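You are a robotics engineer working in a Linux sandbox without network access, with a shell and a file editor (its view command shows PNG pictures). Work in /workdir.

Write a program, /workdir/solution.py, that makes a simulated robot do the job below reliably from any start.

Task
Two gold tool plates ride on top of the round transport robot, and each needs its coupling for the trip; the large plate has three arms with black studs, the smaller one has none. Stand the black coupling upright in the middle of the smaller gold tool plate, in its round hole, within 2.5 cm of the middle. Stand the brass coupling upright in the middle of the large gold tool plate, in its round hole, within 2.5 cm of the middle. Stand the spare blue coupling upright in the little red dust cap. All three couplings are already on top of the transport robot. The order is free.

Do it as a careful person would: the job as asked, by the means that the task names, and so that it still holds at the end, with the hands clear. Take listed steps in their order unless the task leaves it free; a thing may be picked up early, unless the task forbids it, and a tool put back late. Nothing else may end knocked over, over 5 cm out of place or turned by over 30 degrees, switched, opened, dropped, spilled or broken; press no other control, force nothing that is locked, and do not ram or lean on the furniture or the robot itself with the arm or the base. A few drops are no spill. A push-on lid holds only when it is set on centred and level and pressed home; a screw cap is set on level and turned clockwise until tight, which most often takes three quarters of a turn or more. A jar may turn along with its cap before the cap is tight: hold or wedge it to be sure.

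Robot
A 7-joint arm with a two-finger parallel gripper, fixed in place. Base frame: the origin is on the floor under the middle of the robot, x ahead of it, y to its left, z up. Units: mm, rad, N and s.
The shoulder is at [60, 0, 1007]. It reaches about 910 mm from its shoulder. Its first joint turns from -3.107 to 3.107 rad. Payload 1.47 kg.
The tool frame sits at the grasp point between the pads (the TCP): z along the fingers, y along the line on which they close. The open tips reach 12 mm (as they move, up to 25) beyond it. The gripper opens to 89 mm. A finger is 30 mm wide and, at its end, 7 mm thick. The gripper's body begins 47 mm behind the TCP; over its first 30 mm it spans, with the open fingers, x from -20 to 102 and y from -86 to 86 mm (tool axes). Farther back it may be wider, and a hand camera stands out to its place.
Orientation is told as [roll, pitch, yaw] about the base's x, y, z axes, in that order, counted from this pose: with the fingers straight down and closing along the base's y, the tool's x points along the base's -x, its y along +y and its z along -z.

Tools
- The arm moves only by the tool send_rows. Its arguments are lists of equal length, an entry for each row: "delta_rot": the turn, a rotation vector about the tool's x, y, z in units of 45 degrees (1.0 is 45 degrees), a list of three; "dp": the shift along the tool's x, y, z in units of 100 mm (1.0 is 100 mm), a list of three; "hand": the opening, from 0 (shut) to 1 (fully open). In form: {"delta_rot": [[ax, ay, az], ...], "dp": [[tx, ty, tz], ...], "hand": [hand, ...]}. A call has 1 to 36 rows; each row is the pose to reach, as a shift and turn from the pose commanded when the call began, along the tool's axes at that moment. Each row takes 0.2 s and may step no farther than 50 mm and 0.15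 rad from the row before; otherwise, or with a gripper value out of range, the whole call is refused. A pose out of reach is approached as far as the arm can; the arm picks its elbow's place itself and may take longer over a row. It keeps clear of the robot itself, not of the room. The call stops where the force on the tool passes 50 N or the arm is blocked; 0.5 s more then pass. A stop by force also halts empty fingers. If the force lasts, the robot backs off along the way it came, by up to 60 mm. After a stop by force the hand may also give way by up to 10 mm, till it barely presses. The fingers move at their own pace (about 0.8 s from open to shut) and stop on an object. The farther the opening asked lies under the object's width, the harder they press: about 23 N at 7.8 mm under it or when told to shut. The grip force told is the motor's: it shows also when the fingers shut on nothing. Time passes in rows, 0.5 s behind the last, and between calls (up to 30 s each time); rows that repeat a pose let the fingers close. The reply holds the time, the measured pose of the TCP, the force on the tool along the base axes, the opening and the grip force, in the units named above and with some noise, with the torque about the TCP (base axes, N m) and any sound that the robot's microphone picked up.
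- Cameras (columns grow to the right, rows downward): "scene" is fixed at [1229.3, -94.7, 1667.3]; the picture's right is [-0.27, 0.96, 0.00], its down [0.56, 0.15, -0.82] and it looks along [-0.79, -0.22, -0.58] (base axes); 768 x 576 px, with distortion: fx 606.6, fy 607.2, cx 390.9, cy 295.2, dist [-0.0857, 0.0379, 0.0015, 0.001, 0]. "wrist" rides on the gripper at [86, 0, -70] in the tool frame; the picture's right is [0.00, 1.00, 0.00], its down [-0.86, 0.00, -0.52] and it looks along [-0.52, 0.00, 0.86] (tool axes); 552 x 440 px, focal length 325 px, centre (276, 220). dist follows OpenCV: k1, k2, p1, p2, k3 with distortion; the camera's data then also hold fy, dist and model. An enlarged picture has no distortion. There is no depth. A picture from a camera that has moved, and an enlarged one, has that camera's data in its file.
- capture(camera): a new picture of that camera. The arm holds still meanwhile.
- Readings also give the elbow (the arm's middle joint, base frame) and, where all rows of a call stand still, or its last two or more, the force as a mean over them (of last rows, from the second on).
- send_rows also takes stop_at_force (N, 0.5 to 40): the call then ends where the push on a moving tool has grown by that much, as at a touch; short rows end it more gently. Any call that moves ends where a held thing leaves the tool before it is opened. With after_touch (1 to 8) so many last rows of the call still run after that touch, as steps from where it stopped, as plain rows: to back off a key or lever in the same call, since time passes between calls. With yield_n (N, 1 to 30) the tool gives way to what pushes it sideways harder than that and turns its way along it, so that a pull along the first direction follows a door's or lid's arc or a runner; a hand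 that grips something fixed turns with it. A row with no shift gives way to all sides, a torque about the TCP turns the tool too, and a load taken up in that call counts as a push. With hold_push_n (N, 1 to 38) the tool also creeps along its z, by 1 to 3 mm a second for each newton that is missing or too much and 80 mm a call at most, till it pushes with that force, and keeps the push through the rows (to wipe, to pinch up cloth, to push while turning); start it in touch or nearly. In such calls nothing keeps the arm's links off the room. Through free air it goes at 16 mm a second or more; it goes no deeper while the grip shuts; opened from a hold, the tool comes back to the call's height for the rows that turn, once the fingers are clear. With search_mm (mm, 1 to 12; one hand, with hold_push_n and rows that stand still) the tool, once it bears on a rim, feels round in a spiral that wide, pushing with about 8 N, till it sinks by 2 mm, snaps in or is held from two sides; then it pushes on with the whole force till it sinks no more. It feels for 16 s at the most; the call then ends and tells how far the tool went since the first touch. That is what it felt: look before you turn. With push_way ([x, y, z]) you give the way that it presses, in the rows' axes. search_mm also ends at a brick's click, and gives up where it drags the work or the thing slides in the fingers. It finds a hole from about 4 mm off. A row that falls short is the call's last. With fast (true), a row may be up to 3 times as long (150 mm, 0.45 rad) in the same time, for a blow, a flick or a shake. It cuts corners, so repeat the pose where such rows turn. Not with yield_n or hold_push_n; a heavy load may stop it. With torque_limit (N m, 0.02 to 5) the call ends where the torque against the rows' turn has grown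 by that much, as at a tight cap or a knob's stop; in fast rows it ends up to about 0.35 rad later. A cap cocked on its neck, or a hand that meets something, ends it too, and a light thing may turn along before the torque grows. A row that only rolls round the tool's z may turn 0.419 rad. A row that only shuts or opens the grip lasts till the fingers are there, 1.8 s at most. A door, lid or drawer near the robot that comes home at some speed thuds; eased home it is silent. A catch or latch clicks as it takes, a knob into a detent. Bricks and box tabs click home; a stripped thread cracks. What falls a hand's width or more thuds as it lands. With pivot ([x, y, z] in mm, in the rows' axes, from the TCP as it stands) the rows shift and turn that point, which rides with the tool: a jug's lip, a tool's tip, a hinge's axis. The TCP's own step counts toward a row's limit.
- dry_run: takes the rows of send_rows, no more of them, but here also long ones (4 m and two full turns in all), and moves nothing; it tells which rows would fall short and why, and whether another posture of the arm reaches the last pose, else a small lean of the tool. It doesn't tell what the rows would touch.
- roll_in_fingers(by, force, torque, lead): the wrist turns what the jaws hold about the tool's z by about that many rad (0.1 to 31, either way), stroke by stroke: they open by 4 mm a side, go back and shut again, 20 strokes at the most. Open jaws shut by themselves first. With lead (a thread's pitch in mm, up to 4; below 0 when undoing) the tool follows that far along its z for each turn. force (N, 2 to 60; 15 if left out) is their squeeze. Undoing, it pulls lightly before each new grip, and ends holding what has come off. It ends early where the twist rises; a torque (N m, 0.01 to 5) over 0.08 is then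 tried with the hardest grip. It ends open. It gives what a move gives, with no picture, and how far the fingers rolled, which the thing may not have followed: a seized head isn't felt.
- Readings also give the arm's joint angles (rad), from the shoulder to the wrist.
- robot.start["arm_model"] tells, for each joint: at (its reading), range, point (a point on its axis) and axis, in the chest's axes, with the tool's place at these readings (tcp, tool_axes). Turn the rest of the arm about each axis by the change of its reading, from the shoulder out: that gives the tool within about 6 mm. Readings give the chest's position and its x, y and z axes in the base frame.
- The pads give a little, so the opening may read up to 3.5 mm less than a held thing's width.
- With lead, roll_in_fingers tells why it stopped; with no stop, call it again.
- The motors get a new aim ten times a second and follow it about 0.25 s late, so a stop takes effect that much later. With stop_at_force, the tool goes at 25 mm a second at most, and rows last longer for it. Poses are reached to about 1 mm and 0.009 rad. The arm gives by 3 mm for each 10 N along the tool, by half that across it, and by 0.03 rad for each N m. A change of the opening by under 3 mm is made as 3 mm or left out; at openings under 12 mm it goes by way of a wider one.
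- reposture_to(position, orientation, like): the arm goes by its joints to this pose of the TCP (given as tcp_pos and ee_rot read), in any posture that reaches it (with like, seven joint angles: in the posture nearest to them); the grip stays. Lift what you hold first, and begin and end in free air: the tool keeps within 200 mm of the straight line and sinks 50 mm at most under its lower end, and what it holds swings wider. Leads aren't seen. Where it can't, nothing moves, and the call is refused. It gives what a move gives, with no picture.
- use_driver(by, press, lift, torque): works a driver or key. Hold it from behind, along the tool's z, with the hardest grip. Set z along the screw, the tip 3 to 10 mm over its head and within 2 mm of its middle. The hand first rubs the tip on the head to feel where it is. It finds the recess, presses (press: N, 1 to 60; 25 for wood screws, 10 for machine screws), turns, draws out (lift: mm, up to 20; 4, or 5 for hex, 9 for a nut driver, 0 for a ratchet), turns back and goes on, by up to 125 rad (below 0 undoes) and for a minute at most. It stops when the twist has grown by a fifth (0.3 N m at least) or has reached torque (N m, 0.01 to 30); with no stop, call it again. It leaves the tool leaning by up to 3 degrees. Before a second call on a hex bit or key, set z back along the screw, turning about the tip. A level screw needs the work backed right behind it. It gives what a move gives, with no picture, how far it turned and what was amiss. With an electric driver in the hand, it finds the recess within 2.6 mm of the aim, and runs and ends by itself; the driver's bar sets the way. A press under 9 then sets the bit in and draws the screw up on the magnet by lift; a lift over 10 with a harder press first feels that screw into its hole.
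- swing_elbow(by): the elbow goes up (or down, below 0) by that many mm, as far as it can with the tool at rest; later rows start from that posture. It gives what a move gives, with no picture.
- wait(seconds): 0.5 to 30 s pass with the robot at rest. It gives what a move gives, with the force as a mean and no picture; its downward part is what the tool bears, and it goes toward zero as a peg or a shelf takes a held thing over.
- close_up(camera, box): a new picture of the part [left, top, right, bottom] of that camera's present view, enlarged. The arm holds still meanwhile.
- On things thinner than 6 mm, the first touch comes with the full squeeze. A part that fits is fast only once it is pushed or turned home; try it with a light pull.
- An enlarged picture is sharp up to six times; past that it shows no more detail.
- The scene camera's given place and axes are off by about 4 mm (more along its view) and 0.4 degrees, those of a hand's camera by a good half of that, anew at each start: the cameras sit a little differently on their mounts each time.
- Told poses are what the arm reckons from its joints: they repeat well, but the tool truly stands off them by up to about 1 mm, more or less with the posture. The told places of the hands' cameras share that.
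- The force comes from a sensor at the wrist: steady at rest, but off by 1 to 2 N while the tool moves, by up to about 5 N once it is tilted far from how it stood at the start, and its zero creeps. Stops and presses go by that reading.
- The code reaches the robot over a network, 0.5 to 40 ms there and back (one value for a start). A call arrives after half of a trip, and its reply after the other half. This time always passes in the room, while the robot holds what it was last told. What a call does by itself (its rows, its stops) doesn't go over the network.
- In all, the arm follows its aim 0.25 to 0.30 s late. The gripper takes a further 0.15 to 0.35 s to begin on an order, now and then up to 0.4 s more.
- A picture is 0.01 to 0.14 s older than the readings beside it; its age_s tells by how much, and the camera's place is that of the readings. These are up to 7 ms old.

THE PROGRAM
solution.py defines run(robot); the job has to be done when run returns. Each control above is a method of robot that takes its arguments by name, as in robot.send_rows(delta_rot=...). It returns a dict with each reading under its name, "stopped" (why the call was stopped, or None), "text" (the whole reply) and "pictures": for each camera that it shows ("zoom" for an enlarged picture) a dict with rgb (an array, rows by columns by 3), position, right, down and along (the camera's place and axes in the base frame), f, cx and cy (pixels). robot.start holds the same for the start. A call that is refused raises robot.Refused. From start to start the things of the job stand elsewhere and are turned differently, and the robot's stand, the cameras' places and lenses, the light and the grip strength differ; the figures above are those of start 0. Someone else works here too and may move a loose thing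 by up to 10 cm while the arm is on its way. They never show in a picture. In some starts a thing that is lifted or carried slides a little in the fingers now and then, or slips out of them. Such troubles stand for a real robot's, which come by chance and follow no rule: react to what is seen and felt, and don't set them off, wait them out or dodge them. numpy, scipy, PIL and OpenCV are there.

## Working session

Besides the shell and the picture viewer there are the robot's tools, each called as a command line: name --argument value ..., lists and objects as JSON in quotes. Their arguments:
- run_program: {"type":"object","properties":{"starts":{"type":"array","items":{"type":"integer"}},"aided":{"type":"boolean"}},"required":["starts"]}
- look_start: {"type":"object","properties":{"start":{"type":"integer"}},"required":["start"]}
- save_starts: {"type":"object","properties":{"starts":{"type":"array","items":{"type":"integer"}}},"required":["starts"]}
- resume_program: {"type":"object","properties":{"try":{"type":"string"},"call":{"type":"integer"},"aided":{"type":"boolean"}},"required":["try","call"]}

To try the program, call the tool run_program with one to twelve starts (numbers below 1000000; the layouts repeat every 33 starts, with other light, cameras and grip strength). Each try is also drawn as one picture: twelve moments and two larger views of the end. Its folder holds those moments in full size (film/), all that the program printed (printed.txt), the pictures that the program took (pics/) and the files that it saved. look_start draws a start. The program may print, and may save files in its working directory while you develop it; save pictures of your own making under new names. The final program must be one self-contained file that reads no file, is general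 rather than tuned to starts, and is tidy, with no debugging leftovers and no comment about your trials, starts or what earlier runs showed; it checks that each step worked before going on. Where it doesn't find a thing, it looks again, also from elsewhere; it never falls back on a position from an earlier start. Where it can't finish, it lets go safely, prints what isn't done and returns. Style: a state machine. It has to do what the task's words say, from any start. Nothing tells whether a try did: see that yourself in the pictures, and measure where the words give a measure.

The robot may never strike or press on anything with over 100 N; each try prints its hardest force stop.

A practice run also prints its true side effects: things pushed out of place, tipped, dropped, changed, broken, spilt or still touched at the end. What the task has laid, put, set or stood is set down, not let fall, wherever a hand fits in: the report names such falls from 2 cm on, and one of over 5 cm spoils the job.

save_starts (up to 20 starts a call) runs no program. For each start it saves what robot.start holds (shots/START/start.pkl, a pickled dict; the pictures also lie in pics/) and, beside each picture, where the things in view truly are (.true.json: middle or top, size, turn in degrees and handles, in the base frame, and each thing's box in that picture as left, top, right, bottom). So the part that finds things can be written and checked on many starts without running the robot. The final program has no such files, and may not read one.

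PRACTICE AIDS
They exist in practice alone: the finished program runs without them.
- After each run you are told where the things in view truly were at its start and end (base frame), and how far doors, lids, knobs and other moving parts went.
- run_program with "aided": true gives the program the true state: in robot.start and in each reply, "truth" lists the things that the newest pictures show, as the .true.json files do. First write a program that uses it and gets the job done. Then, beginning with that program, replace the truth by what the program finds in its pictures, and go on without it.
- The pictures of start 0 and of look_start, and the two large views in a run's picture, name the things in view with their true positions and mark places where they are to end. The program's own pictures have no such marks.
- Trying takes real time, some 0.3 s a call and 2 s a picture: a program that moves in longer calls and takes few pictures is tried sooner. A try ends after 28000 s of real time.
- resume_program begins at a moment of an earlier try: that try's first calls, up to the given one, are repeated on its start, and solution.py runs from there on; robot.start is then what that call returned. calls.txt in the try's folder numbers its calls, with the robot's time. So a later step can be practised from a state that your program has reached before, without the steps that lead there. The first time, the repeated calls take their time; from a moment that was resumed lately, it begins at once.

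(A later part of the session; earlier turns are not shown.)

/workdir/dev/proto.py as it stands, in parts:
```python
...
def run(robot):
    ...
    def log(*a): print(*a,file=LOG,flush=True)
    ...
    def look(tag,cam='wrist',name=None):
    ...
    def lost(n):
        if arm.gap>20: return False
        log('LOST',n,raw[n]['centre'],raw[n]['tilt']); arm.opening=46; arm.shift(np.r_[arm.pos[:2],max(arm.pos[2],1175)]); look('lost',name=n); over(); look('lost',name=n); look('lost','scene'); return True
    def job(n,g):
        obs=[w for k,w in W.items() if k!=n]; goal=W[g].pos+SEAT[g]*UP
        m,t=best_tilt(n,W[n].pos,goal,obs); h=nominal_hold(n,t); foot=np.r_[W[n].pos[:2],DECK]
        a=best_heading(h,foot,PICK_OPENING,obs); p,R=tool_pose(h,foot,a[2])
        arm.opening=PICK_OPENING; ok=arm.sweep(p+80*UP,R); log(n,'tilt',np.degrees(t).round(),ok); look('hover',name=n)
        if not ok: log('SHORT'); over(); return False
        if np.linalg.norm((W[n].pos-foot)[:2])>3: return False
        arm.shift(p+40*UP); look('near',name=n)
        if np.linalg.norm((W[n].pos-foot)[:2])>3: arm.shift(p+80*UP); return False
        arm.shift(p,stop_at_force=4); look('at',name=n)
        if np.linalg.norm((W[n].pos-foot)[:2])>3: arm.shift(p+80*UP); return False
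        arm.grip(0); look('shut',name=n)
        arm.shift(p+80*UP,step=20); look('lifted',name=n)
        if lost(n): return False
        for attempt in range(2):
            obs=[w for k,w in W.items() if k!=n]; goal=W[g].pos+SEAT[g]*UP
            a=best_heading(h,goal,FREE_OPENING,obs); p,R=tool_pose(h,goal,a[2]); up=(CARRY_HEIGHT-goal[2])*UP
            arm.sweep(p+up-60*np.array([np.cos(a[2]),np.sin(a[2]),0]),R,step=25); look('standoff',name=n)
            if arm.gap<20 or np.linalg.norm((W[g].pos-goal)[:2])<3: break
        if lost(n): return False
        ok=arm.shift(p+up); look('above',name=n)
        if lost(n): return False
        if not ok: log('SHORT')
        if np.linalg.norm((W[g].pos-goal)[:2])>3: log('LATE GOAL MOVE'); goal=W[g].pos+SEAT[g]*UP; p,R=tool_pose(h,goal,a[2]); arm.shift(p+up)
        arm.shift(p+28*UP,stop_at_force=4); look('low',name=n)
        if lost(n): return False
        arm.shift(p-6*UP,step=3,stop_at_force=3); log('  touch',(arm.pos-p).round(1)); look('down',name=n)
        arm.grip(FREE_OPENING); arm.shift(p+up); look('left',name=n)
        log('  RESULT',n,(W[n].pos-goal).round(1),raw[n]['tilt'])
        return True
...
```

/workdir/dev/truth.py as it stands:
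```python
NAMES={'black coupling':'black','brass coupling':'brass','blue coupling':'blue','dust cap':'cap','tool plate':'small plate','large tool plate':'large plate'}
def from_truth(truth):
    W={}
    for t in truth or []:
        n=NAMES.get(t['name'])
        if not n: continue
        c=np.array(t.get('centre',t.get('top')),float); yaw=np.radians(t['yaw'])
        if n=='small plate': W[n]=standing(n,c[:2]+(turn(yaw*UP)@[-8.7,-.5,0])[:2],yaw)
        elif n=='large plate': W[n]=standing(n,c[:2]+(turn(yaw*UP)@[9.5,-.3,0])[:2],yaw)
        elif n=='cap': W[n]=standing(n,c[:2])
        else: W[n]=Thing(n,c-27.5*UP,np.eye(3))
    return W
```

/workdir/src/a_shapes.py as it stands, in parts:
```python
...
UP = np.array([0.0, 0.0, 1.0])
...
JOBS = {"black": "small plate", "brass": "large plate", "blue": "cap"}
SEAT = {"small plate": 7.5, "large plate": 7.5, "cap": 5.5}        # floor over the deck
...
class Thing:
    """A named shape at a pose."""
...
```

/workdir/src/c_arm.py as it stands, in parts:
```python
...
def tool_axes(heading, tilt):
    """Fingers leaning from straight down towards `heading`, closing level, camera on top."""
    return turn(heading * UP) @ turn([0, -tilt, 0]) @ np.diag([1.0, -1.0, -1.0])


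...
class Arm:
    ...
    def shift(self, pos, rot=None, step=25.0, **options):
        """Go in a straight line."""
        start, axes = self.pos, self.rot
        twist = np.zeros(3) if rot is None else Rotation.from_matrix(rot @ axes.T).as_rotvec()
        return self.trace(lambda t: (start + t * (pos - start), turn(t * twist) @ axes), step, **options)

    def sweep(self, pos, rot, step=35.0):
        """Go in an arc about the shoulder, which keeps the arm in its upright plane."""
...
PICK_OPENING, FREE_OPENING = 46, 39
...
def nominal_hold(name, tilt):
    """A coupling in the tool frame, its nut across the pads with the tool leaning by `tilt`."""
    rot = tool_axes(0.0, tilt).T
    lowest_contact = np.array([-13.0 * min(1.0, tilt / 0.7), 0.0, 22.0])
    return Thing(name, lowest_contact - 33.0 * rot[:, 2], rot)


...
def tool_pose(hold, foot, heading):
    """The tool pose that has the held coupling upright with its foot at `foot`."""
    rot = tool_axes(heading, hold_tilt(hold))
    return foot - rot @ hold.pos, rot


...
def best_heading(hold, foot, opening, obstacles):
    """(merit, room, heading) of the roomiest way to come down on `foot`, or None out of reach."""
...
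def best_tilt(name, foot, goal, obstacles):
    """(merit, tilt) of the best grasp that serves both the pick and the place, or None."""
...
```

run_program --starts '[1,5,13,29,2,8,9,12,16,19,26,31]' --aided true

```text
start 1: the program ran to its end; ended at 56 s after 60 calls; force stops 0; side effects: coupling tipped; coupling tipped; picture: runs/007_start1/film.png
truly, at the start (base frame, mm): black coupling middle [354.0, 414.0, 1067.0], turned 60.0 degrees; tool plate middle [608.0, 557.0, 1070.0], turned -112.0 degrees; brass coupling middle [717.0, 91.0, 1067.0], turned -176.0 degrees; large tool plate middle [733.0, 299.0, 1070.0], turned 160.0 degrees; blue coupling middle [509.0, 89.0, 1067.0], turned 148.0 degrees; dust cap top [493.0, 244.0, 1044.0], turned -93.0 degrees; dust cap middle [493.0, 244.0, 1049.0], turned -93.0 degrees
truly, at the end (base frame, mm): black coupling middle [386.0, 433.0, 1055.0], turned -74.0 degrees; tool plate middle [608.0, 557.0, 1070.0], turned -112.0 degrees; brass coupling middle [558.0, 91.0, 1055.0], turned 117.0 degrees; large tool plate middle [733.0, 299.0, 1070.0], turned 160.0 degrees; blue coupling middle [491.0, 242.0, 1073.0], turned 164.0 degrees; dust cap top [493.0, 244.0, 1044.0], turned -93.0 degrees; dust cap middle [493.0, 244.0, 1049.0], turned -93.0 degrees; transport robot stop button middle [196.0, 401.0, 975.0], slid to 0.0 (shut 0.0, open 8.0)
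truly, parts that move: transport robot stop button slides from 0 (shut) to 8 (open) mm: 0 at the start, 0 to 0 on the way, 0 at the end

start 5: the program ran to its end; ended at 76 s after 71 calls; force stops 0; side effects: none; picture: runs/007_start5/film.png
truly, at the start (base frame, mm): black coupling middle [226.0, -554.0, 1067.0], turned 73.0 degrees; tool plate middle [545.0, -607.0, 1070.0], turned -107.0 degrees; brass coupling middle [129.0, -412.0, 1067.0], turned 45.0 degrees; large tool plate middle [279.0, -814.0, 1070.0], turned -153.0 degrees; blue coupling middle [293.0, -439.0, 1067.0], turned -91.0 degrees; dust cap top [298.0, -313.0, 1044.0], turned 45.0 degrees; dust cap middle [298.0, -313.0, 1049.0], turned 45.0 degrees
truly, at the end (base frame, mm): black coupling middle [548.0, -600.0, 1075.0], turned 100.0 degrees; tool plate middle [545.0, -607.0, 1070.0], turned -107.0 degrees; brass coupling middle [271.0, -817.0, 1075.0], turned 45.0 degrees; large tool plate middle [279.0, -814.0, 1070.0], turned -153.0 degrees; blue coupling middle [300.0, -313.0, 1073.0], turned -82.0 degrees; dust cap top [299.0, -313.0, 1044.0], turned 45.0 degrees; dust cap middle [299.0, -313.0, 1049.0], turned 45.0 degrees
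truly, parts that move: transport robot stop button slides from 0 (shut) to 8 (open) mm: 0 at the start, 0 to 0 on the way, 0 at the end

start 13: the program ran to its end; ended at 80 s after 78 calls; force stops 0; side effects: none; picture: runs/007_start13/film.png
truly, at the start (base frame, mm): black coupling middle [692.0, -115.0, 1067.0], turned -52.0 degrees; tool plate middle [729.0, -477.0, 1070.0], turned -42.0 degrees; brass coupling middle [553.0, -140.0, 1067.0], turned 44.0 degrees; large tool plate middle [406.0, -274.0, 1070.0], turned 48.0 degrees; blue coupling middle [524.0, -14.0, 1067.0], turned 67.0 degrees; dust cap top [615.0, -89.0, 1044.0], turned -153.0 degrees
truly, at the end (base frame, mm): black coupling middle [723.0, -472.0, 1075.0], turned -85.0 degrees; tool plate middle [729.0, -477.0, 1070.0], turned -42.0 degrees; brass coupling middle [412.0, -267.0, 1075.0], turned 23.0 degrees; large tool plate middle [406.0, -274.0, 1070.0], turned 48.0 degrees; blue coupling middle [616.0, -90.0, 1073.0], turned 38.0 degrees; dust cap top [615.0, -89.0, 1044.0], turned -153.0 degrees; dust cap middle [615.0, -89.0, 1049.0], turned -153.0 degrees
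truly, parts that move: transport robot stop button slides from 0 (shut) to 8 (open) mm: 0 at the start, 0 to 0 on the way, 0 at the end; transport robot power switch turns from 0 (shut) to 90 (open) degrees: 90 at the start, 90 to 90 on the way, 90 at the end

start 29: the program ran to its end; ended at 80 s after 76 calls; force stops 0; side effects: none; picture: runs/007_start29/film.png
truly, at the start (base frame, mm): black coupling middle [335.0, -118.0, 1067.0], turned -170.0 degrees; tool plate middle [733.0, -296.0, 1070.0], turned -102.0 degrees; brass coupling middle [352.0, -226.0, 1067.0], turned 41.0 degrees; large tool plate middle [446.0, -417.0, 1070.0], turned 107.0 degrees; blue coupling middle [420.0, -157.0, 1067.0], turned 167.0 degrees; dust cap top [604.0, -131.0, 1044.0], turned 60.0 degrees
truly, at the end (base frame, mm): black coupling middle [734.0, -288.0, 1075.0], turned -171.0 degrees; tool plate middle [733.0, -296.0, 1070.0], turned -102.0 degrees; brass coupling middle [443.0, -408.0, 1075.0], turned 45.0 degrees; large tool plate middle [446.0, -417.0, 1070.0], turned 107.0 degrees; blue coupling middle [604.0, -132.0, 1073.0], turned 177.0 degrees; dust cap top [604.0, -131.0, 1044.0], turned 60.0 degrees; dust cap middle [604.0, -131.0, 1049.0], turned 60.0 degrees; transport robot stop button middle [651.0, 54.0, 975.0], slid to 0.0 (shut 0.0, open 8.0)
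truly, parts that move: transport robot stop button slides from 0 (shut) to 8 (open) mm: 0 at the start, 0 to 0 on the way, 0 at the end

start 2: the program ran to its end; ended at 63 s after 65 calls; force stops 0; side effects: coupling tipped; brass coupling was let fall 5 cm into its place; picture: runs/007_start2/film.png
truly, at the start (base frame, mm): black coupling middle [469.0, -230.0, 1067.0], turned 39.0 degrees; tool plate middle [808.0, -199.0, 1070.0], turned 57.0 degrees; brass coupling middle [461.0, -429.0, 1067.0], turned -132.0 degrees; large tool plate middle [643.0, -577.0, 1070.0], turned 123.0 degrees; blue coupling middle [468.0, -154.0, 1067.0], turned -176.0 degrees; dust cap top [474.0, -309.0, 1044.0], turned 116.0 degrees; dust cap middle [474.0, -309.0, 1049.0], turned 116.0 degrees
truly, at the end (base frame, mm): black coupling middle [804.0, -206.0, 1075.0], turned 48.0 degrees; tool plate middle [808.0, -199.0, 1070.0], turned 57.0 degrees; brass coupling middle [431.0, -490.0, 1055.0], turned -109.0 degrees; large tool plate middle [643.0, -577.0, 1070.0], turned 123.0 degrees; blue coupling middle [474.0, -308.0, 1073.0], turned 159.0 degrees; dust cap top [474.0, -309.0, 1044.0], turned 116.0 degrees; dust cap middle [474.0, -309.0, 1049.0], turned 116.0 degrees
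truly, parts that move: transport robot power switch turns from 0 (shut) to 90 (open) degrees: 90 at the start, 90 to 90 on the way, 90 at the end; transport robot stop button slides from 0 (shut) to 8 (open) mm: 0 at the start, 0 to 0 on the way, 0 at the end; load booking button slides from 0 (shut) to 4 (open) mm: -0 at the start, -0 to -0 on the way, -0 at the end

start 8: the program ran to its end; ended at 72 s after 72 calls; force stops 0; side effects: coupling tipped; brass coupling was let fall 4 cm into its place; picture: runs/007_start8/film.png
truly, at the start (base frame, mm): black coupling middle [566.0, -189.0, 1067.0], turned 82.0 degrees; tool plate middle [766.0, -131.0, 1070.0], turned -10.0 degrees; brass coupling middle [414.0, -50.0, 1067.0], turned -10.0 degrees; large tool plate middle [775.0, -385.0, 1070.0], turned 162.0 degrees; blue coupling middle [498.0, -147.0, 1067.0], turned -148.0 degrees; dust cap top [586.0, -113.0, 1044.0], turned -161.0 degrees
truly, at the end (base frame, mm): black coupling middle [757.0, -131.0, 1075.0], turned 79.0 degrees; tool plate middle [766.0, -131.0, 1070.0], turned -10.0 degrees; brass coupling middle [415.0, -95.0, 1055.0], turned -9.0 degrees; large tool plate middle [775.0, -385.0, 1070.0], turned 162.0 degrees; blue coupling middle [586.0, -114.0, 1073.0], turned -142.0 degrees; dust cap top [586.0, -113.0, 1044.0], turned -161.0 degrees; dust cap middle [586.0, -113.0, 1049.0], turned -161.0 degrees; transport robot stop button middle [701.0, 104.0, 975.0], slid to 0.0 (shut 0.0, open 8.0)
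truly, parts that move: transport robot stop button slides from 0 (shut) to 8 (open) mm: 0 at the start, 0 to 0 on the way, 0 at the end; transport robot power switch turns from 0 (shut) to 90 (open) degrees: 90 at the start, 90 to 90 on the way, 90 at the end; load booking button slides from 0 (shut) to 4 (open) mm: -0 at the start, -0 to -0 on the way, -0 at the end

start 9: the program ran to its end; ended at 65 s after 65 calls; force stops 0; side effects: coupling tipped; picture: runs/007_start9/film.png
truly, at the start (base frame, mm): black coupling middle [625.0, 48.0, 1067.0], turned 160.0 degrees; tool plate middle [770.0, 285.0, 1070.0], turned -42.0 degrees; brass coupling middle [531.0, 107.0, 1067.0], turned -65.0 degrees; large tool plate middle [697.0, -98.0, 1070.0], turned 59.0 degrees; blue coupling middle [421.0, 161.0, 1067.0], turned 112.0 degrees; dust cap top [412.0, 90.0, 1044.0], turned 154.0 degrees; dust cap middle [412.0, 90.0, 1049.0], turned 154.0 degrees
truly, at the end (base frame, mm): black coupling middle [764.0, 290.0, 1075.0], turned -167.0 degrees; tool plate middle [770.0, 285.0, 1070.0], turned -42.0 degrees; brass coupling middle [703.0, -90.0, 1075.0], turned -73.0 degrees; large tool plate middle [697.0, -98.0, 1070.0], turned 59.0 degrees; blue coupling middle [426.0, 204.0, 1055.0], turned -173.0 degrees; dust cap top [412.0, 90.0, 1044.0], turned 154.0 degrees; dust cap middle [412.0, 90.0, 1049.0], turned 154.0 degrees
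truly, parts that move: transport robot stop button slides from 0 (shut) to 8 (open) mm: 0 at the start, 0 to 0 on the way, 0 at the end; transport robot power switch turns from 0 (shut) to 90 (open) degrees: 90 at the start, 90 to 90 on the way, 90 at the end

start 12: the program ran to its end; ended at 81 s after 71 calls; force stops 0; side effects: none; picture: runs/007_start12/film.png
truly, at the start (base frame, mm): black coupling middle [537.0, -247.0, 1067.0], turned -15.0 degrees; tool plate middle [683.0, -235.0, 1070.0], turned -175.0 degrees; brass coupling middle [390.0, -191.0, 1067.0], turned -115.0 degrees; large tool plate middle [567.0, -495.0, 1070.0], turned 16.0 degrees; blue coupling middle [630.0, -115.0, 1067.0], turned -96.0 degrees; dust cap top [389.0, -395.0, 1044.0], turned 6.0 degrees; dust cap middle [389.0, -395.0, 1049.0], turned 6.0 degrees
truly, at the end (base frame, mm): black coupling middle [691.0, -234.0, 1075.0], turned -33.0 degrees; tool plate middle [683.0, -235.0, 1070.0], turned -175.0 degrees; brass coupling middle [577.0, -493.0, 1075.0], turned -128.0 degrees; large tool plate middle [567.0, -495.0, 1070.0], turned 16.0 degrees; blue coupling middle [389.0, -396.0, 1073.0], turned -135.0 degrees; dust cap top [389.0, -395.0, 1044.0], turned 6.0 degrees; dust cap middle [389.0, -395.0, 1049.0], turned 6.0 degrees
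truly, parts that move: transport robot stop button slides from 0 (shut) to 8 (open) mm: 0 at the start, 0 to 0 on the way, 0 at the end

start 16: the program ran to its end; ended at 69 s after 65 calls; force stops 0; side effects: coupling tipped; picture: runs/007_start16/film.png
truly, at the start (base frame, mm): black coupling middle [712.0, -284.0, 1067.0], turned 2.0 degrees; tool plate middle [542.0, -628.0, 1070.0], turned 98.0 degrees; brass coupling middle [594.0, -174.0, 1067.0], turned -177.0 degrees; large tool plate middle [386.0, -350.0, 1070.0], turned -20.0 degrees; blue coupling middle [402.0, -195.0, 1067.0], turned 173.0 degrees; dust cap top [752.0, -165.0, 1044.0], turned 85.0 degrees; transport robot power switch middle [338.0, -73.0, 835.0], turned to 90.0 degrees (shut 0.0, open 90.0); load booking button middle [287.0, -124.0, 835.0], slid to -0.0 (shut 0.0, open 4.0)
truly, at the end (base frame, mm): black coupling middle [543.0, -637.0, 1075.0], turned -33.0 degrees; tool plate middle [542.0, -628.0, 1070.0], turned 98.0 degrees; brass coupling middle [658.0, -204.0, 1055.0], turned 156.0 degrees; large tool plate middle [386.0, -350.0, 1070.0], turned -20.0 degrees; blue coupling middle [752.0, -166.0, 1073.0], turned -176.0 degrees; dust cap top [752.0, -165.0, 1044.0], turned 86.0 degrees; dust cap middle [752.0, -165.0, 1049.0], turned 86.0 degrees
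truly, parts that move: transport robot power switch turns from 0 (shut) to 90 (open) degrees: 90 at the start, 90 to 90 on the way, 90 at the end; load booking button slides from 0 (shut) to 4 (open) mm: -0 at the start, -0 to -0 on the way, -0 at the end; transport robot stop button slides from 0 (shut) to 8 (open) mm: 0 at the start, 0 to 0 on the way, 0 at the end

start 19: the program ran to its end; ended at 74 s after 70 calls; force stops 0; side effects: none; picture: runs/007_start19/film.png
truly, at the start (base frame, mm): black coupling middle [271.0, -368.0, 1067.0], turned -114.0 degrees; tool plate middle [360.0, -616.0, 1070.0], turned 156.0 degrees; brass coupling middle [220.0, -439.0, 1067.0], turned -120.0 degrees; large tool plate middle [189.0, -819.0, 1070.0], turned 110.0 degrees; blue coupling middle [441.0, -501.0, 1067.0], turned 174.0 degrees; dust cap top [243.0, -314.0, 1044.0], turned 125.0 degrees; dust cap middle [243.0, -314.0, 1049.0], turned 125.0 degrees
truly, at the end (base frame, mm): black coupling middle [368.0, -619.0, 1075.0], turned -127.0 degrees; tool plate middle [360.0, -616.0, 1070.0], turned 156.0 degrees; brass coupling middle [186.0, -810.0, 1075.0], turned -131.0 degrees; large tool plate middle [189.0, -819.0, 1070.0], turned 110.0 degrees; blue coupling middle [242.0, -315.0, 1073.0], turned 166.0 degrees; dust cap top [242.0, -313.0, 1044.0], turned 125.0 degrees; dust cap middle [242.0, -313.0, 1049.0], turned 125.0 degrees
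truly, parts that move: transport robot stop button slides from 0 (shut) to 8 (open) mm: 0 at the start, 0 to 0 on the way, 0 at the end

start 26: the program ran to its end; ended at 71 s after 70 calls; force stops 0; side effects: none; picture: runs/007_start26/film.png
truly, at the start (base frame, mm): black coupling middle [410.0, -238.0, 1067.0], turned -37.0 degrees; tool plate middle [724.0, -296.0, 1070.0], turned -66.0 degrees; brass coupling middle [335.0, -277.0, 1067.0], turned -45.0 degrees; large tool plate middle [493.0, -458.0, 1070.0], turned 77.0 degrees; blue coupling middle [538.0, -140.0, 1067.0], turned -128.0 degrees; dust cap top [358.0, -163.0, 1044.0], turned -34.0 degrees; dust cap middle [358.0, -163.0, 1049.0], turned -34.0 degrees
truly, at the end (base frame, mm): black coupling middle [720.0, -287.0, 1075.0], turned -16.0 degrees; tool plate middle [724.0, -296.0, 1070.0], turned -66.0 degrees; brass coupling middle [496.0, -449.0, 1075.0], turned -45.0 degrees; large tool plate middle [493.0, -458.0, 1070.0], turned 77.0 degrees; blue coupling middle [359.0, -162.0, 1073.0], turned -140.0 degrees; dust cap top [358.0, -163.0, 1044.0], turned -34.0 degrees; dust cap middle [358.0, -163.0, 1049.0], turned -34.0 degrees
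truly, parts that move: transport robot power switch turns from 0 (shut) to 90 (open) degrees: 90 at the start, 90 to 90 on the way, 90 at the end; load booking button slides from 0 (shut) to 4 (open) mm: -0 at the start, -0 to -0 on the way, -0 at the end; transport robot stop button slides from 0 (shut) to 8 (open) mm: 0 at the start, 0 to 0 on the way, 0 at the end

start 31: the program ran to its end; ended at 72 s after 72 calls; force stops 0; side effects: coupling tipped; picture: runs/007_start31/film.png
truly, at the start (base frame, mm): black coupling middle [488.0, 150.0, 1067.0], turned -140.0 degrees; tool plate middle [571.0, 593.0, 1070.0], turned -135.0 degrees; brass coupling middle [583.0, 187.0, 1067.0], turned -46.0 degrees; large tool plate middle [799.0, 324.0, 1070.0], turned -13.0 degrees; blue coupling middle [530.0, 268.0, 1067.0], turned -154.0 degrees; dust cap top [383.0, 186.0, 1044.0], turned -35.0 degrees; dust cap middle [383.0, 186.0, 1049.0], turned -35.0 degrees
truly, at the end (base frame, mm): black coupling middle [577.0, 599.0, 1075.0], turned -130.0 degrees; tool plate middle [571.0, 593.0, 1070.0], turned -135.0 degrees; brass coupling middle [638.0, 228.0, 1055.0], turned -65.0 degrees; large tool plate middle [799.0, 324.0, 1070.0], turned -13.0 degrees; blue coupling middle [383.0, 186.0, 1073.0], turned -147.0 degrees; dust cap top [383.0, 186.0, 1044.0], turned -35.0 degrees; dust cap middle [383.0, 186.0, 1049.0], turned -35.0 degrees; transport robot stop button middle [246.0, 451.0, 975.0], slid to 0.0 (shut 0.0, open 8.0)
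truly, parts that move: transport robot stop button slides from 0 (shut) to 8 (open) mm: 0 at the start, 0 to 0 on the way, 0 at the end
```

```bash
cd /workdir; for s in 1 2 5 8 9 12 13 16 19 26 29 31; do echo == $s; grep -E "MOVED|LATE|SHORT" runs/007_start$s/log.txt | head -3| cut -c1-100; grep -B2 LOST runs/007_start$s/log.txt | sed -E 's/ F \[.*elb [0-9.]+//; s/stopped in row/row/; s/; the comm.*\[/ [/' | cut -c1-150; done; grep -h posture runs/007_start*/log.txt | head -8
```

```text
== 1
  lifted t=14.4 in tool [-16.8   0.   25.2] [354.0, 414.0, 1148.0] tilt 1 gap 30.0 27.4  []
  standoff t=16.2 in tool [-140.7  -26.2   24.2] [386.0, 431.0, 1055.0] tilt 88 gap 0.0 20.7 row 6: the held thing left the tool; th []
LOST black [386.0, 431.0, 1055.0] 88
--
  shut t=28.9 in tool [-14.8   0.   26.9] [717.0, 91.0, 1067.0] tilt 0 gap 30.0 27.8  []
  lifted t=30.8 in tool [-155.8    3.4   17.1] [597.0, 70.0, 1074.0] tilt 134 gap 0.0 22.7 row 5: the held thing left the tool; th []
LOST brass [597.0, 70.0, 1074.0] 134
== 2
  shut t=35.2 in tool [-17.1   0.   24.9] [461.0, -429.0, 1068.0] tilt 0 gap 29.7 27.5  []
  lifted t=36.7 in tool [-77.8  64.2  99.4] [431.0, -491.0, 1057.0] tilt 82 gap 0.0 22.4 row 5: the held thing left the tool; th []
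LOST brass [431.0, -491.0, 1057.0] 82
== 5
== 8
  MOVED near black black [ 566. -189. 1040.] [ 540. -266. 1040.] 0
  MOVED hover black black [ 540. -266. 1040.] [ 538. -272. 1040.] 0
  shut t=44.8 in tool [-16.8  -0.   25.2] [414.0, -50.0, 1068.0] tilt 0 gap 30.0 25.8  []
  lifted t=46.3 in tool [-86.3  39.2  85.2] [410.0, -89.0, 1057.0] tilt 83 gap 0.0 15.1 row 5: the held thing left the tool; th []
LOST brass [410.0, -89.0, 1057.0] 83
== 9
  shut t=59.2 in tool [-11.    0.9  27.3] [421.0, 160.0, 1067.0] tilt 0 gap 29.9 27.3  []
  lifted t=61.0 in tool [-38.8 -36.1 113.4] [416.0, 199.0, 1057.0] tilt 84 gap 0.0 20.5 row 5: the held thing left the tool; th []
LOST blue [416.0, 199.0, 1057.0] 84
== 12
== 13
  MOVED near blue blue [ 524.  -14. 1040.] [ 456.  -54. 1040.] 0
== 16
  shut t=39.4 in tool [-9.9  1.  26.7] [594.0, -175.0, 1068.0] tilt 1 gap 29.7 28.2  []
  lifted t=41.0 in tool [ 17.    4.7 140.9] [662.0, -201.0, 1056.0] tilt 86 gap 0.0 22.4 row 5: the held thing left the tool; th []
LOST brass [662.0, -201.0, 1056.0] 86
== 19
== 26
== 29
  MOVED near black black [ 335. -118. 1040.] [ 367. -167. 1040.] 0
== 31
  MOVED near blue blue [ 530.  268. 1040.] [ 502.  191. 1040.] 0
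  lifted t=41.2 in tool [-17.4   0.3  26.2] [584.0, 187.0, 1147.0] tilt 0 gap 30.1 27.3  []
  standoff t=42.6 in tool [-89.7 -16.5  82.4] [636.0, 233.0, 1055.0] tilt 90 gap 0.0 20.6 row 4: the held thing left the tool; th []
LOST brass [636.0, 233.0, 1055.0] 90
posture [ 0.6 -0.6 -0.   2.  -0.1  1.   0. ] [ 0.6 -0.6 -0.   2.  -0.1  1.   0. ]
posture [ 0.6 -0.6 -0.   2.  -0.   1.   0. ] [ 0.6 -0.6 -0.   2.  -0.   1.   0. ]
posture [ 0.5 -0.6 -0.   2.  -0.   1.   0. ] [ 0.5 -0.6 -0.   2.  -0.   1.   0. ]
posture [ 0.5 -0.6  0.   2.   0.   1.  -0. ] [ 0.5 -0.6  0.   2.   0.   1.  -0. ]
posture [-1.3 -0.7  0.4  2.   0.5  1.1 -0.4] [-0.5 -0.6 -0.   2.  -0.   1.   0. ]
posture [-0.3 -0.6 -0.1  2.  -0.2  1.   0.1] [-0.3 -0.6 -0.1  2.  -0.2  1.   0.1]
posture [ 0.1 -0.6 -0.3  2.  -0.3  1.   0.2] [-0.3 -0.6 -0.   2.  -0.   1.   0. ]
posture [-0.2 -0.6 -0.1  2.  -0.1  1.   0. ] [-0.2 -0.6 -0.1  2.  -0.1  1.   0. ]
```

```bash
cd /workdir; cat > dev/slides.py <<'E'
import re,sys,numpy as np,glob
for f in sorted(glob.glob(f'runs/{sys.argv[1]}_*/log.txt')):
    prev=None; n=''
    for l in open(f):
        if re.match(r'(black|brass|blue) tilt',l): n=l.strip(); prev=None
        m=re.match(r'  (shut|lifted|standoff|above|low|down) t=([\d.]+) in tool \[(.*?)\] .* tilt (\d+) gap ([\d.]+)',l)
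        if m:
            v=np.array(m[3].split(),float)
            if prev is not None and (np.linalg.norm(v-prev)>2.5 or int(m[4])>2): print(f.split('/')[1],n,m[1],m[2],(v-prev).round(1),'tilt',m[4],'gap',m[5])
            prev=v
E
python3 dev/slides.py 007; python3 dev/slides.py 006 2>/dev/null; grep -h touch runs/007*/log.txt | tr -d '\n' | sed 's/  touch//g'; grep -hE "^  (hover|standoff|above)" runs/007*/log.txt | sed -E 's/.* elb ([0-9.]+).*/\1/' | sort -n | head -5
```

```text
007_start1 black tilt 50.0 True standoff 16.2 [-123.9  -26.2   -1. ] tilt 88 gap 0.0
007_start1 brass tilt 35.0 True lifted 30.8 [-141.     3.4   -9.8] tilt 134 gap 0.0
007_start1 blue tilt 25.0 True standoff 45.3 [-0.8 -0.8  0.8] tilt 4 gap 28.9
007_start1 blue tilt 25.0 True above 46.7 [0.3 0.8 0.1] tilt 4 gap 28.9
007_start1 blue tilt 25.0 True low 49.1 [-0.6  0.   1.4] tilt 7 gap 28.9
007_start1 blue tilt 25.0 True down 52.0 [-0.1  0.2 -1.4] tilt 7 gap 28.9
007_start12 blue tilt 25.0 True standoff 68.0 [ 2.1 -0.6 -2.3] tilt 0 gap 29.4
007_start13 black tilt 50.0 True standoff 19.5 [-1.3 -0.1  0. ] tilt 3 gap 28.9
007_start13 black tilt 50.0 True above 20.9 [-0.2 -0.9 -0.2] tilt 3 gap 28.9
007_start13 black tilt 50.0 True low 23.2 [0.  0.7 0.8] tilt 3 gap 28.9
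007_start13 black tilt 50.0 True down 26.4 [ 0.2  0.3 -0.5] tilt 3 gap 28.9
007_start16 brass tilt 25.0 True lifted 41.0 [ 26.9   3.7 114.2] tilt 86 gap 0.0
007_start19 blue tilt 25.0 True down 69.8 [-0.2 -0.9  2.4] tilt 3 gap 28.9
007_start2 brass tilt 55.0 True lifted 36.7 [-60.7  64.2  74.5] tilt 82 gap 0.0
007_start26 blue tilt 25.0 True down 66.8 [0.3 1.1 2.5] tilt 0 gap 29.5
007_start31 brass tilt 55.0 True standoff 42.6 [-72.3 -16.8  56.2] tilt 90 gap 0.0
007_start8 brass tilt 50.0 True lifted 46.3 [-69.5  39.2  60. ] tilt 83 gap 0.0
007_start9 blue tilt 25.0 True lifted 61.0 [-27.8 -37.   86.1] tilt 84 gap 0.0
 [0.6 0.5 2.7] [-0.1 -0.   0.4] [ 0.8 -0.3  0.3] [-0.  -0.4 -0.7] [0.5 0.  1.6] [-0.2 -0.   1.1] [ 0.7 -1.6  0.7] [-0.2  0.1  0.9] [-0.1 -0.4  0.6] [-0.1 -0.2  1.1] [0.2 0.6 1.4] [-1.  -0.9  2.3] [-0.2  0.6  0.6] [0.3 0.3 0.2] [-0.6  0.1  1.1] [ 0.2 -1.   1.5] [0.3 0.5 2.1] [ 0.1 -0.8  1.2] [-0.7 -0.6  1.5] [ 0.2 -0.4  0.5] [-0.1 -0.2  0. ] [0.5 0.1 0.2] [-0.2 -0.4  0.6] [ 0.6 -0.1  1. ] [ 1.8 -0.2  0.5] [ 0.2 -0.2  1.4] [ 0.3 -0.4  0.6] [-0.1 -0.4  0.3] [0.4 0.3 2.5]1173.0
1177.1
1179.0
1190.0
1195.0
```

View /workdir/runs/007_start1/film.png

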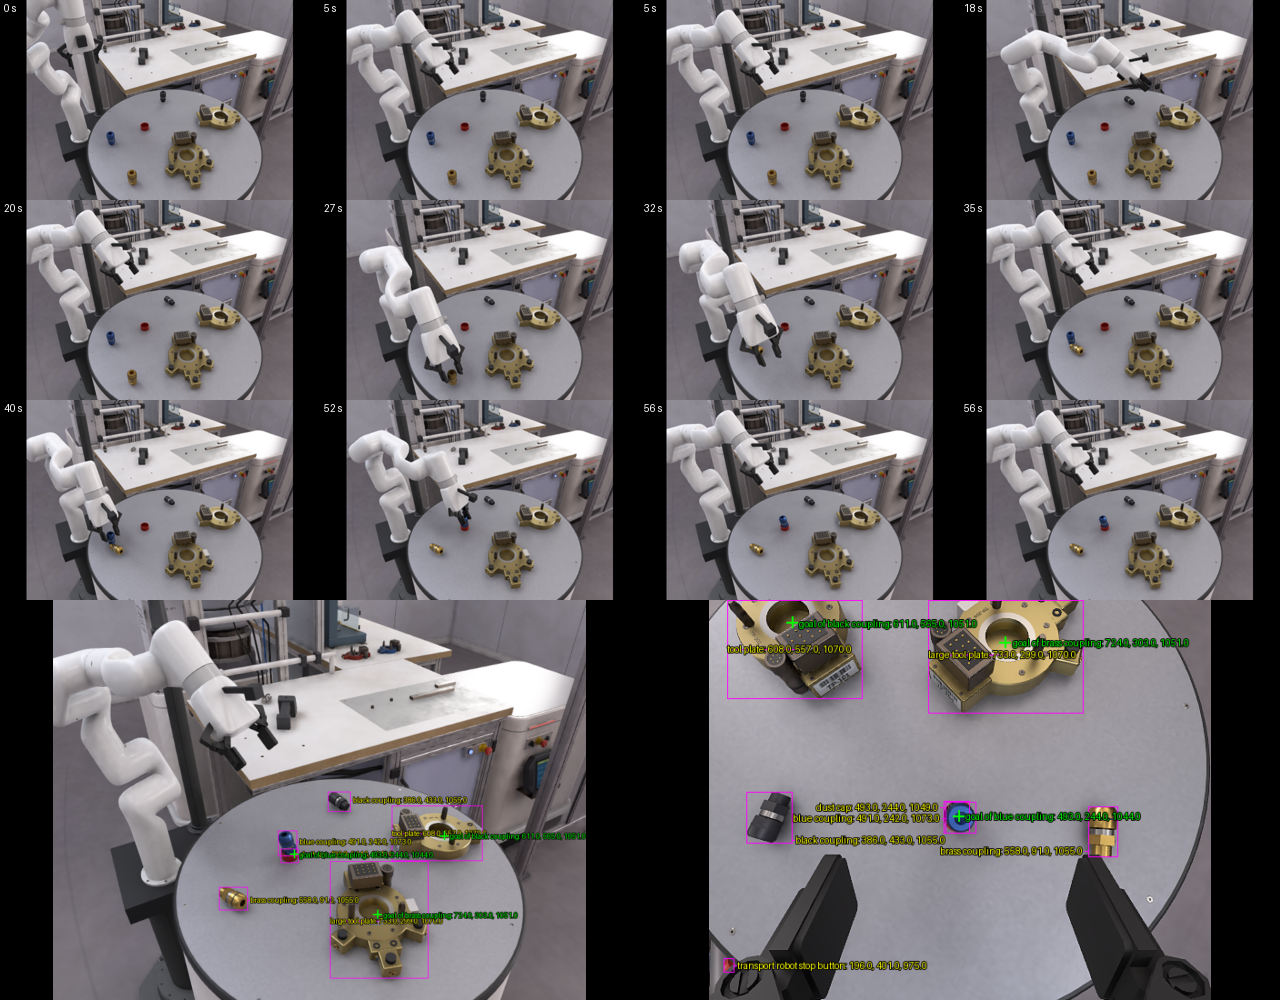

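```bash
cd /workdir; python3 - <<'E'
import re,glob
for f in sorted(glob.glob('runs/007_*/log.txt')):
    o=f.split('/')[1][4:]+': '
    for l in open(f):
        m=re.match(r'(black|brass|blue) tilt (\d+)',l)
        if m: n=m[1]+m[2]
        m=re.match(r'  (shut|lifted|standoff|low) .* gap ([\d.]+) ([\d.]+)',l)
        if m: o+=(f' | {n} F{m[3]} ' if m[1]=='shut' else '')+m[2]+' '
    print(o)
E
```

```text
start1:  | black50 F28.0 30.0 30.0 0.0  | brass35 F27.8 30.0 0.0  | blue25 F27.5 29.3 29.3 28.9 28.9 
start12:  | black40 F22.8 29.1 29.1 29.1 29.1  | brass45 F22.6 30.1 30.1 30.1 30.1  | blue25 F22.6 29.4 29.4 29.4 29.4 
start13:  | black50 F26.3 29.2 29.2 28.9 28.9  | brass40 F25.7 29.9 29.9 29.9 29.9  | blue25 F25.4 29.2 29.2 29.2 29.2 
start16:  | black50 F27.3 29.7 29.7 29.7 29.7  | brass25 F28.2 29.7 0.0  | blue30 F28.0 29.7 29.7 29.7 29.2 
start19:  | black40 F22.4 29.6 29.6 29.6 29.6  | brass50 F22.1 29.6 29.6 29.6 29.6  | blue25 F22.3 29.2 29.2 29.2 29.2 
start2:  | black40 F27.7 29.7 29.7 29.7 29.7  | brass55 F27.5 29.7 0.0  | blue25 F27.7 29.7 29.7 29.7 29.7 
start26:  | black55 F28.0 29.9 29.9 29.9 29.9  | brass25 F27.9 29.9 29.9 29.9 29.9  | blue25 F27.6 29.5 29.5 29.5 29.5 
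start29:  | black55 F27.7 29.6 29.6 29.6 29.6  | brass25 F28.1 29.3 29.3 29.3 29.3  | blue25 F28.0 29.3 29.3 29.3 29.3 
start31:  | black50 F27.2 29.4 29.4 29.4 29.4  | brass55 F27.8 30.1 30.1 0.0  | blue25 F28.1 30.1 30.1 30.1 30.1 
start5:  | black50 F21.5 30.1 30.1 30.1 30.1  | brass60 F21.7 29.5 29.5 29.5 29.5  | blue25 F21.6 30.1 30.1 30.1 30.1 
start8:  | black30 F25.7 28.9 28.9 28.9 28.9  | brass50 F25.8 30.0 0.0  | blue25 F26.2 29.6 29.6 29.6 29.6 
start9:  | black40 F28.0 29.5 29.5 29.5 29.5  | brass40 F27.9 29.2 29.2 28.8 28.8  | blue25 F27.3 29.9 0.0 
```

```bash
cd /workdir; cat > dev/plan_test2.py <<'E'
import json,time
for H,zz in ((33,22),(29,22),(26,22),(24,22),(26,17),(22,22)):
  def nominal_hold(name, tilt):
    rot = tool_axes(0.0, tilt).T
    return Thing(name, np.array([-13.0 * min(1.0, tilt / 0.7), 0.0, zz]) - H * rot[:, 2], rot)
  R=[]
  for s in range(33):
    W=from_truth(json.load(open(f'shots/{s}/pics/000_scene.true.json'))['things'])
    for n,g in list(JOBS.items())[:2]:
        obs=[w for k,w in W.items() if k!=n]; goal=W[g].pos+SEAT[g]*UP
        m,t=best_tilt(n,W[n].pos,goal,obs); h=nominal_hold(n,t)
        a=best_heading(h,W[n].pos,PICK_OPENING,obs); b=best_heading(h,goal,FREE_OPENING,obs)
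        R.append((a[1],b[1],np.degrees(t)))
  R=np.array(R); print(H,zz,'pick',np.sort(R[:,0])[:4].round(1),'put',np.sort(R[:,1])[[0,1,2,3,5,8,15,33]].round(1),R[:,2].mean())
E
cat src/a_shapes.py src/c_arm.py dev/truth.py dev/plan_test2.py > /tmp/t.py; python3 /tmp/t.py
```

```text
33 22 pick [10. 10. 10. 10.] put [4.9 5.3 5.4 5.7 7.1 7.3 7.5 8.6] 42.5
29 22 pick [ 9.8 10.  10.  10. ] put [3.5 4.4 4.4 4.4 4.4 4.6 4.9 5.1] 42.878787878787875
26 22 pick [ 8. 10. 10. 10.] put [1.4 1.8 2.  2.  2.1 2.1 2.1 2.2] 43.333333333333336
24 22 pick [ 6.5 10.  10.  10. ] put [-0.3 -0.3 -0.3 -0.3 -0.   0.1  0.1  0.2] 42.878787878787875
26 17 pick [ 6.   9.5  9.7 10. ] put [-1.2 -1.2 -1.2 -1.2 -1.2 -1.2 -1.2 -1.2] 43.71212121212121
22 22 pick [ 9.7  9.9 10.  10. ] put [-1.7 -1.5 -1.5 -1.5 -1.5 -1.5 -1.5 -1.4] 43.03030303030303
```

```bash
cd /workdir; python3 - <<'E'
s=open('dev/proto.py').read()
a=s.index("        arm.shift(p+28*UP,stop_at_force=4)")
s=s[:a]+"        goal=foot; p,R=tool_pose(h,foot,a0); arm.sweep(p+80*UP,R,step=25); look('above',name=n)\n        if lost(n): return False\n"+s[a:]
s=s.replace("a=best_heading(h,foot,PICK_OPENING,obs); p,R=tool_pose(h,foot,a[2])","a=best_heading(h,foot,PICK_OPENING,obs); p,R=tool_pose(h,foot,a[2]); a0=a[2]")
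s=s.replace("arm.shift(p+up); look('left'","arm.shift(p+80*UP); look('left'").replace("p+40*UP","p+48*UP")
open('dev/proto_deep.py','w').write(s)
E
cat src/a_shapes.py src/c_arm.py dev/truth.py dev/proto_deep.py | sed 's/lowest_contact - 33.0/lowest_contact - 23.0/' > solution.py
```

```text
(no output)
```

run_program --starts '[1,2,8,9,16,31]' --aided true

```text
start 1: the program ran to its end; ended at 65 s after 68 calls; force stops 0; side effects: coupling tipped; coupling tipped; picture: runs/008_start1/film.png
truly, at the start (base frame, mm): black coupling middle [354.0, 414.0, 1067.0], turned 60.0 degrees; tool plate middle [608.0, 557.0, 1070.0], turned -112.0 degrees; brass coupling middle [717.0, 91.0, 1067.0], turned -176.0 degrees; large tool plate middle [733.0, 299.0, 1070.0], turned 160.0 degrees; blue coupling middle [509.0, 89.0, 1067.0], turned 148.0 degrees; dust cap top [493.0, 244.0, 1044.0], turned -93.0 degrees; dust cap middle [493.0, 244.0, 1049.0], turned -93.0 degrees
truly, at the end (base frame, mm): black coupling middle [359.0, 440.0, 1055.0], turned 76.0 degrees; tool plate middle [608.0, 557.0, 1070.0], turned -112.0 degrees; brass coupling middle [718.0, 91.0, 1067.0], turned -176.0 degrees; large tool plate middle [733.0, 299.0, 1070.0], turned 160.0 degrees; blue coupling middle [475.0, 78.0, 1055.0], turned 112.0 degrees; dust cap top [493.0, 244.0, 1044.0], turned -93.0 degrees; dust cap middle [493.0, 244.0, 1049.0], turned -93.0 degrees; transport robot stop button middle [196.0, 401.0, 975.0], slid to 0.0 (shut 0.0, open 8.0)
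truly, parts that move: transport robot stop button slides from 0 (shut) to 8 (open) mm: 0 at the start, 0 to 0 on the way, 0 at the end

start 2: the program ran to its end; ended at 82 s after 76 calls; force stops 0; side effects: none; picture: runs/008_start2/film.png
truly, at the start (base frame, mm): black coupling middle [469.0, -230.0, 1067.0], turned 39.0 degrees; tool plate middle [808.0, -199.0, 1070.0], turned 57.0 degrees; brass coupling middle [461.0, -429.0, 1067.0], turned -132.0 degrees; large tool plate middle [643.0, -577.0, 1070.0], turned 123.0 degrees; blue coupling middle [468.0, -154.0, 1067.0], turned -176.0 degrees; dust cap top [474.0, -309.0, 1044.0], turned 116.0 degrees; dust cap middle [474.0, -309.0, 1049.0], turned 116.0 degrees
truly, at the end (base frame, mm): black coupling middle [469.0, -230.0, 1067.0], turned 42.0 degrees; tool plate middle [808.0, -199.0, 1070.0], turned 57.0 degrees; brass coupling middle [462.0, -429.0, 1067.0], turned -123.0 degrees; large tool plate middle [643.0, -577.0, 1070.0], turned 123.0 degrees; blue coupling middle [468.0, -153.0, 1067.0], turned 177.0 degrees; dust cap top [474.0, -309.0, 1044.0], turned 116.0 degrees; dust cap middle [474.0, -309.0, 1049.0], turned 116.0 degrees
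truly, parts that move: transport robot power switch turns from 0 (shut) to 90 (open) degrees: 90 at the start, 90 to 90 on the way, 90 at the end; transport robot stop button slides from 0 (shut) to 8 (open) mm: 0 at the start, 0 to 0 on the way, 0 at the end; load booking button slides from 0 (shut) to 4 (open) mm: -0 at the start, -0 to -0 on the way, -0 at the end

start 8: the program ran to its end; ended at 61 s after 64 calls; force stops 0; side effects: coupling tipped; coupling tipped; coupling was dropped, not set down; black coupling was let fall 5 cm into its place; brass coupling was let fall 5 cm into its place; picture: runs/008_start8/film.png
truly, at the start (base frame, mm): black coupling middle [566.0, -189.0, 1067.0], turned 82.0 degrees; tool plate middle [766.0, -131.0, 1070.0], turned -10.0 degrees; brass coupling middle [414.0, -50.0, 1067.0], turned -10.0 degrees; large tool plate middle [775.0, -385.0, 1070.0], turned 162.0 degrees; blue coupling middle [498.0, -147.0, 1067.0], turned -148.0 degrees; dust cap top [586.0, -113.0, 1044.0], turned -161.0 degrees
truly, at the end (base frame, mm): black coupling middle [542.0, -248.0, 1055.0], turned 62.0 degrees; tool plate middle [766.0, -131.0, 1070.0], turned -10.0 degrees; brass coupling middle [430.0, -89.0, 1055.0], turned 24.0 degrees; large tool plate middle [775.0, -385.0, 1070.0], turned 162.0 degrees; blue coupling middle [499.0, -148.0, 1067.0], turned -150.0 degrees; dust cap top [586.0, -113.0, 1044.0], turned -161.0 degrees; dust cap middle [586.0, -113.0, 1049.0], turned -161.0 degrees; transport robot stop button middle [701.0, 104.0, 975.0], slid to 0.0 (shut 0.0, open 8.0)
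truly, parts that move: transport robot stop button slides from 0 (shut) to 8 (open) mm: 0 at the start, 0 to 0 on the way, 0 at the end; transport robot power switch turns from 0 (shut) to 90 (open) degrees: 90 at the start, 90 to 90 on the way, 90 at the end; load booking button slides from 0 (shut) to 4 (open) mm: -0 at the start, -0 to -0 on the way, -0 at the end

start 9: the program ran to its end; ended at 84 s after 75 calls; force stops 0; side effects: coupling tipped; coupling was dropped, not set down; brass coupling was let fall 8 cm into its place; picture: runs/008_start9/film.png
truly, at the start (base frame, mm): black coupling middle [625.0, 48.0, 1067.0], turned 160.0 degrees; tool plate middle [770.0, 285.0, 1070.0], turned -42.0 degrees; brass coupling middle [531.0, 107.0, 1067.0], turned -65.0 degrees; large tool plate middle [697.0, -98.0, 1070.0], turned 59.0 degrees; blue coupling middle [421.0, 161.0, 1067.0], turned 112.0 degrees; dust cap top [412.0, 90.0, 1044.0], turned 154.0 degrees; dust cap middle [412.0, 90.0, 1049.0], turned 154.0 degrees
truly, at the end (base frame, mm): black coupling middle [623.0, 49.0, 1067.0], turned 157.0 degrees; tool plate middle [770.0, 285.0, 1070.0], turned -42.0 degrees; brass coupling middle [648.0, 31.0, 1055.0], turned -113.0 degrees; large tool plate middle [697.0, -98.0, 1070.0], turned 59.0 degrees; blue coupling middle [421.0, 160.0, 1067.0], turned 103.0 degrees; dust cap top [412.0, 90.0, 1044.0], turned 154.0 degrees; dust cap middle [412.0, 90.0, 1049.0], turned 154.0 degrees
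truly, parts that move: transport robot stop button slides from 0 (shut) to 8 (open) mm: 0 at the start, 0 to 0 on the way, 0 at the end; transport robot power switch turns from 0 (shut) to 90 (open) degrees: 90 at the start, 90 to 90 on the way, 90 at the end

start 16: the program ran to its end; ended at 96 s after 84 calls; force stops 0; side effects: none; picture: runs/008_start16/film.png
truly, at the start (base frame, mm): black coupling middle [712.0, -284.0, 1067.0], turned 2.0 degrees; tool plate middle [542.0, -628.0, 1070.0], turned 98.0 degrees; brass coupling middle [594.0, -174.0, 1067.0], turned -177.0 degrees; large tool plate middle [386.0, -350.0, 1070.0], turned -20.0 degrees; blue coupling middle [402.0, -195.0, 1067.0], turned 173.0 degrees; dust cap top [752.0, -165.0, 1044.0], turned 85.0 degrees; transport robot power switch middle [338.0, -73.0, 835.0], turned to 90.0 degrees (shut 0.0, open 90.0); load booking button middle [287.0, -124.0, 835.0], slid to -0.0 (shut 0.0, open 4.0)
truly, at the end (base frame, mm): black coupling middle [705.0, -368.0, 1067.0], turned 1.0 degrees; tool plate middle [542.0, -628.0, 1070.0], turned 98.0 degrees; brass coupling middle [594.0, -174.0, 1067.0], turned -180.0 degrees; large tool plate middle [386.0, -350.0, 1070.0], turned -20.0 degrees; blue coupling middle [402.0, -195.0, 1067.0], turned 173.0 degrees; dust cap top [752.0, -165.0, 1044.0], turned 85.0 degrees; dust cap middle [752.0, -165.0, 1049.0], turned 85.0 degrees
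truly, parts that move: transport robot power switch turns from 0 (shut) to 90 (open) degrees: 90 at the start, 90 to 90 on the way, 90 at the end; load booking button slides from 0 (shut) to 4 (open) mm: -0 at the start, -0 to -0 on the way, -0 at the end; transport robot stop button slides from 0 (shut) to 8 (open) mm: 0 at the start, 0 to 0 on the way, 0 at the end

start 31: the program ran to its end; ended at 80 s after 74 calls; force stops 0; side effects: coupling tipped; coupling was dropped, not set down; brass coupling was let fall 8 cm into its place; picture: runs/008_start31/film.png
truly, at the start (base frame, mm): black coupling middle [488.0, 150.0, 1067.0], turned -140.0 degrees; tool plate middle [571.0, 593.0, 1070.0], turned -135.0 degrees; brass coupling middle [583.0, 187.0, 1067.0], turned -46.0 degrees; large tool plate middle [799.0, 324.0, 1070.0], turned -13.0 degrees; blue coupling middle [530.0, 268.0, 1067.0], turned -154.0 degrees; dust cap top [383.0, 186.0, 1044.0], turned -35.0 degrees; dust cap middle [383.0, 186.0, 1049.0], turned -35.0 degrees
truly, at the end (base frame, mm): black coupling middle [527.0, 116.0, 1067.0], turned -123.0 degrees; tool plate middle [571.0, 593.0, 1070.0], turned -135.0 degrees; brass coupling middle [584.0, 253.0, 1055.0], turned 1.0 degrees; large tool plate middle [799.0, 324.0, 1070.0], turned -13.0 degrees; blue coupling middle [530.0, 268.0, 1067.0], turned -152.0 degrees; dust cap top [383.0, 186.0, 1044.0], turned -35.0 degrees; dust cap middle [383.0, 186.0, 1049.0], turned -35.0 degrees; transport robot stop button middle [246.0, 451.0, 975.0], slid to 0.0 (shut 0.0, open 8.0)
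truly, parts that move: transport robot stop button slides from 0 (shut) to 8 (open) mm: 0 at the start, 0 to 0 on the way, 0 at the end
```

```bash
cd /workdir; python3 dev/slides.py 008; grep -h LOST runs/008*/log.txt
```

```text
008_start1 black tilt 45.0 True low 23.2 [-34.  -13.5  68.1] tilt 88 gap 0.0
008_start1 blue tilt 40.0 True lifted 61.0 [-86.6   6.5  49.2] tilt 85 gap 0.0
008_start31 brass tilt 50.0 True lifted 51.2 [-50.2 -55.3  80.7] tilt 77 gap 0.0
008_start8 black tilt 40.0 True lifted 20.6 [ -5.3   1.3 101.6] tilt 90 gap 0.0
008_start8 brass tilt 50.0 True lifted 33.0 [-56.7  38.7  76.3] tilt 90 gap 0.0
008_start9 brass tilt 40.0 True standoff 56.0 [-73.6 -64.6  59.1] tilt 85 gap 0.0
LOST black [358.0, 442.0, 1058.0] 88
LOST blue [475.0, 78.0, 1055.0] 85
LOST brass [581.0, 249.0, 1058.0] 77
LOST black [534.0, -239.0, 1067.0] 90
LOST brass [430.0, -91.0, 1055.0] 90
LOST brass [648.0, 31.0, 1055.0] 85
```

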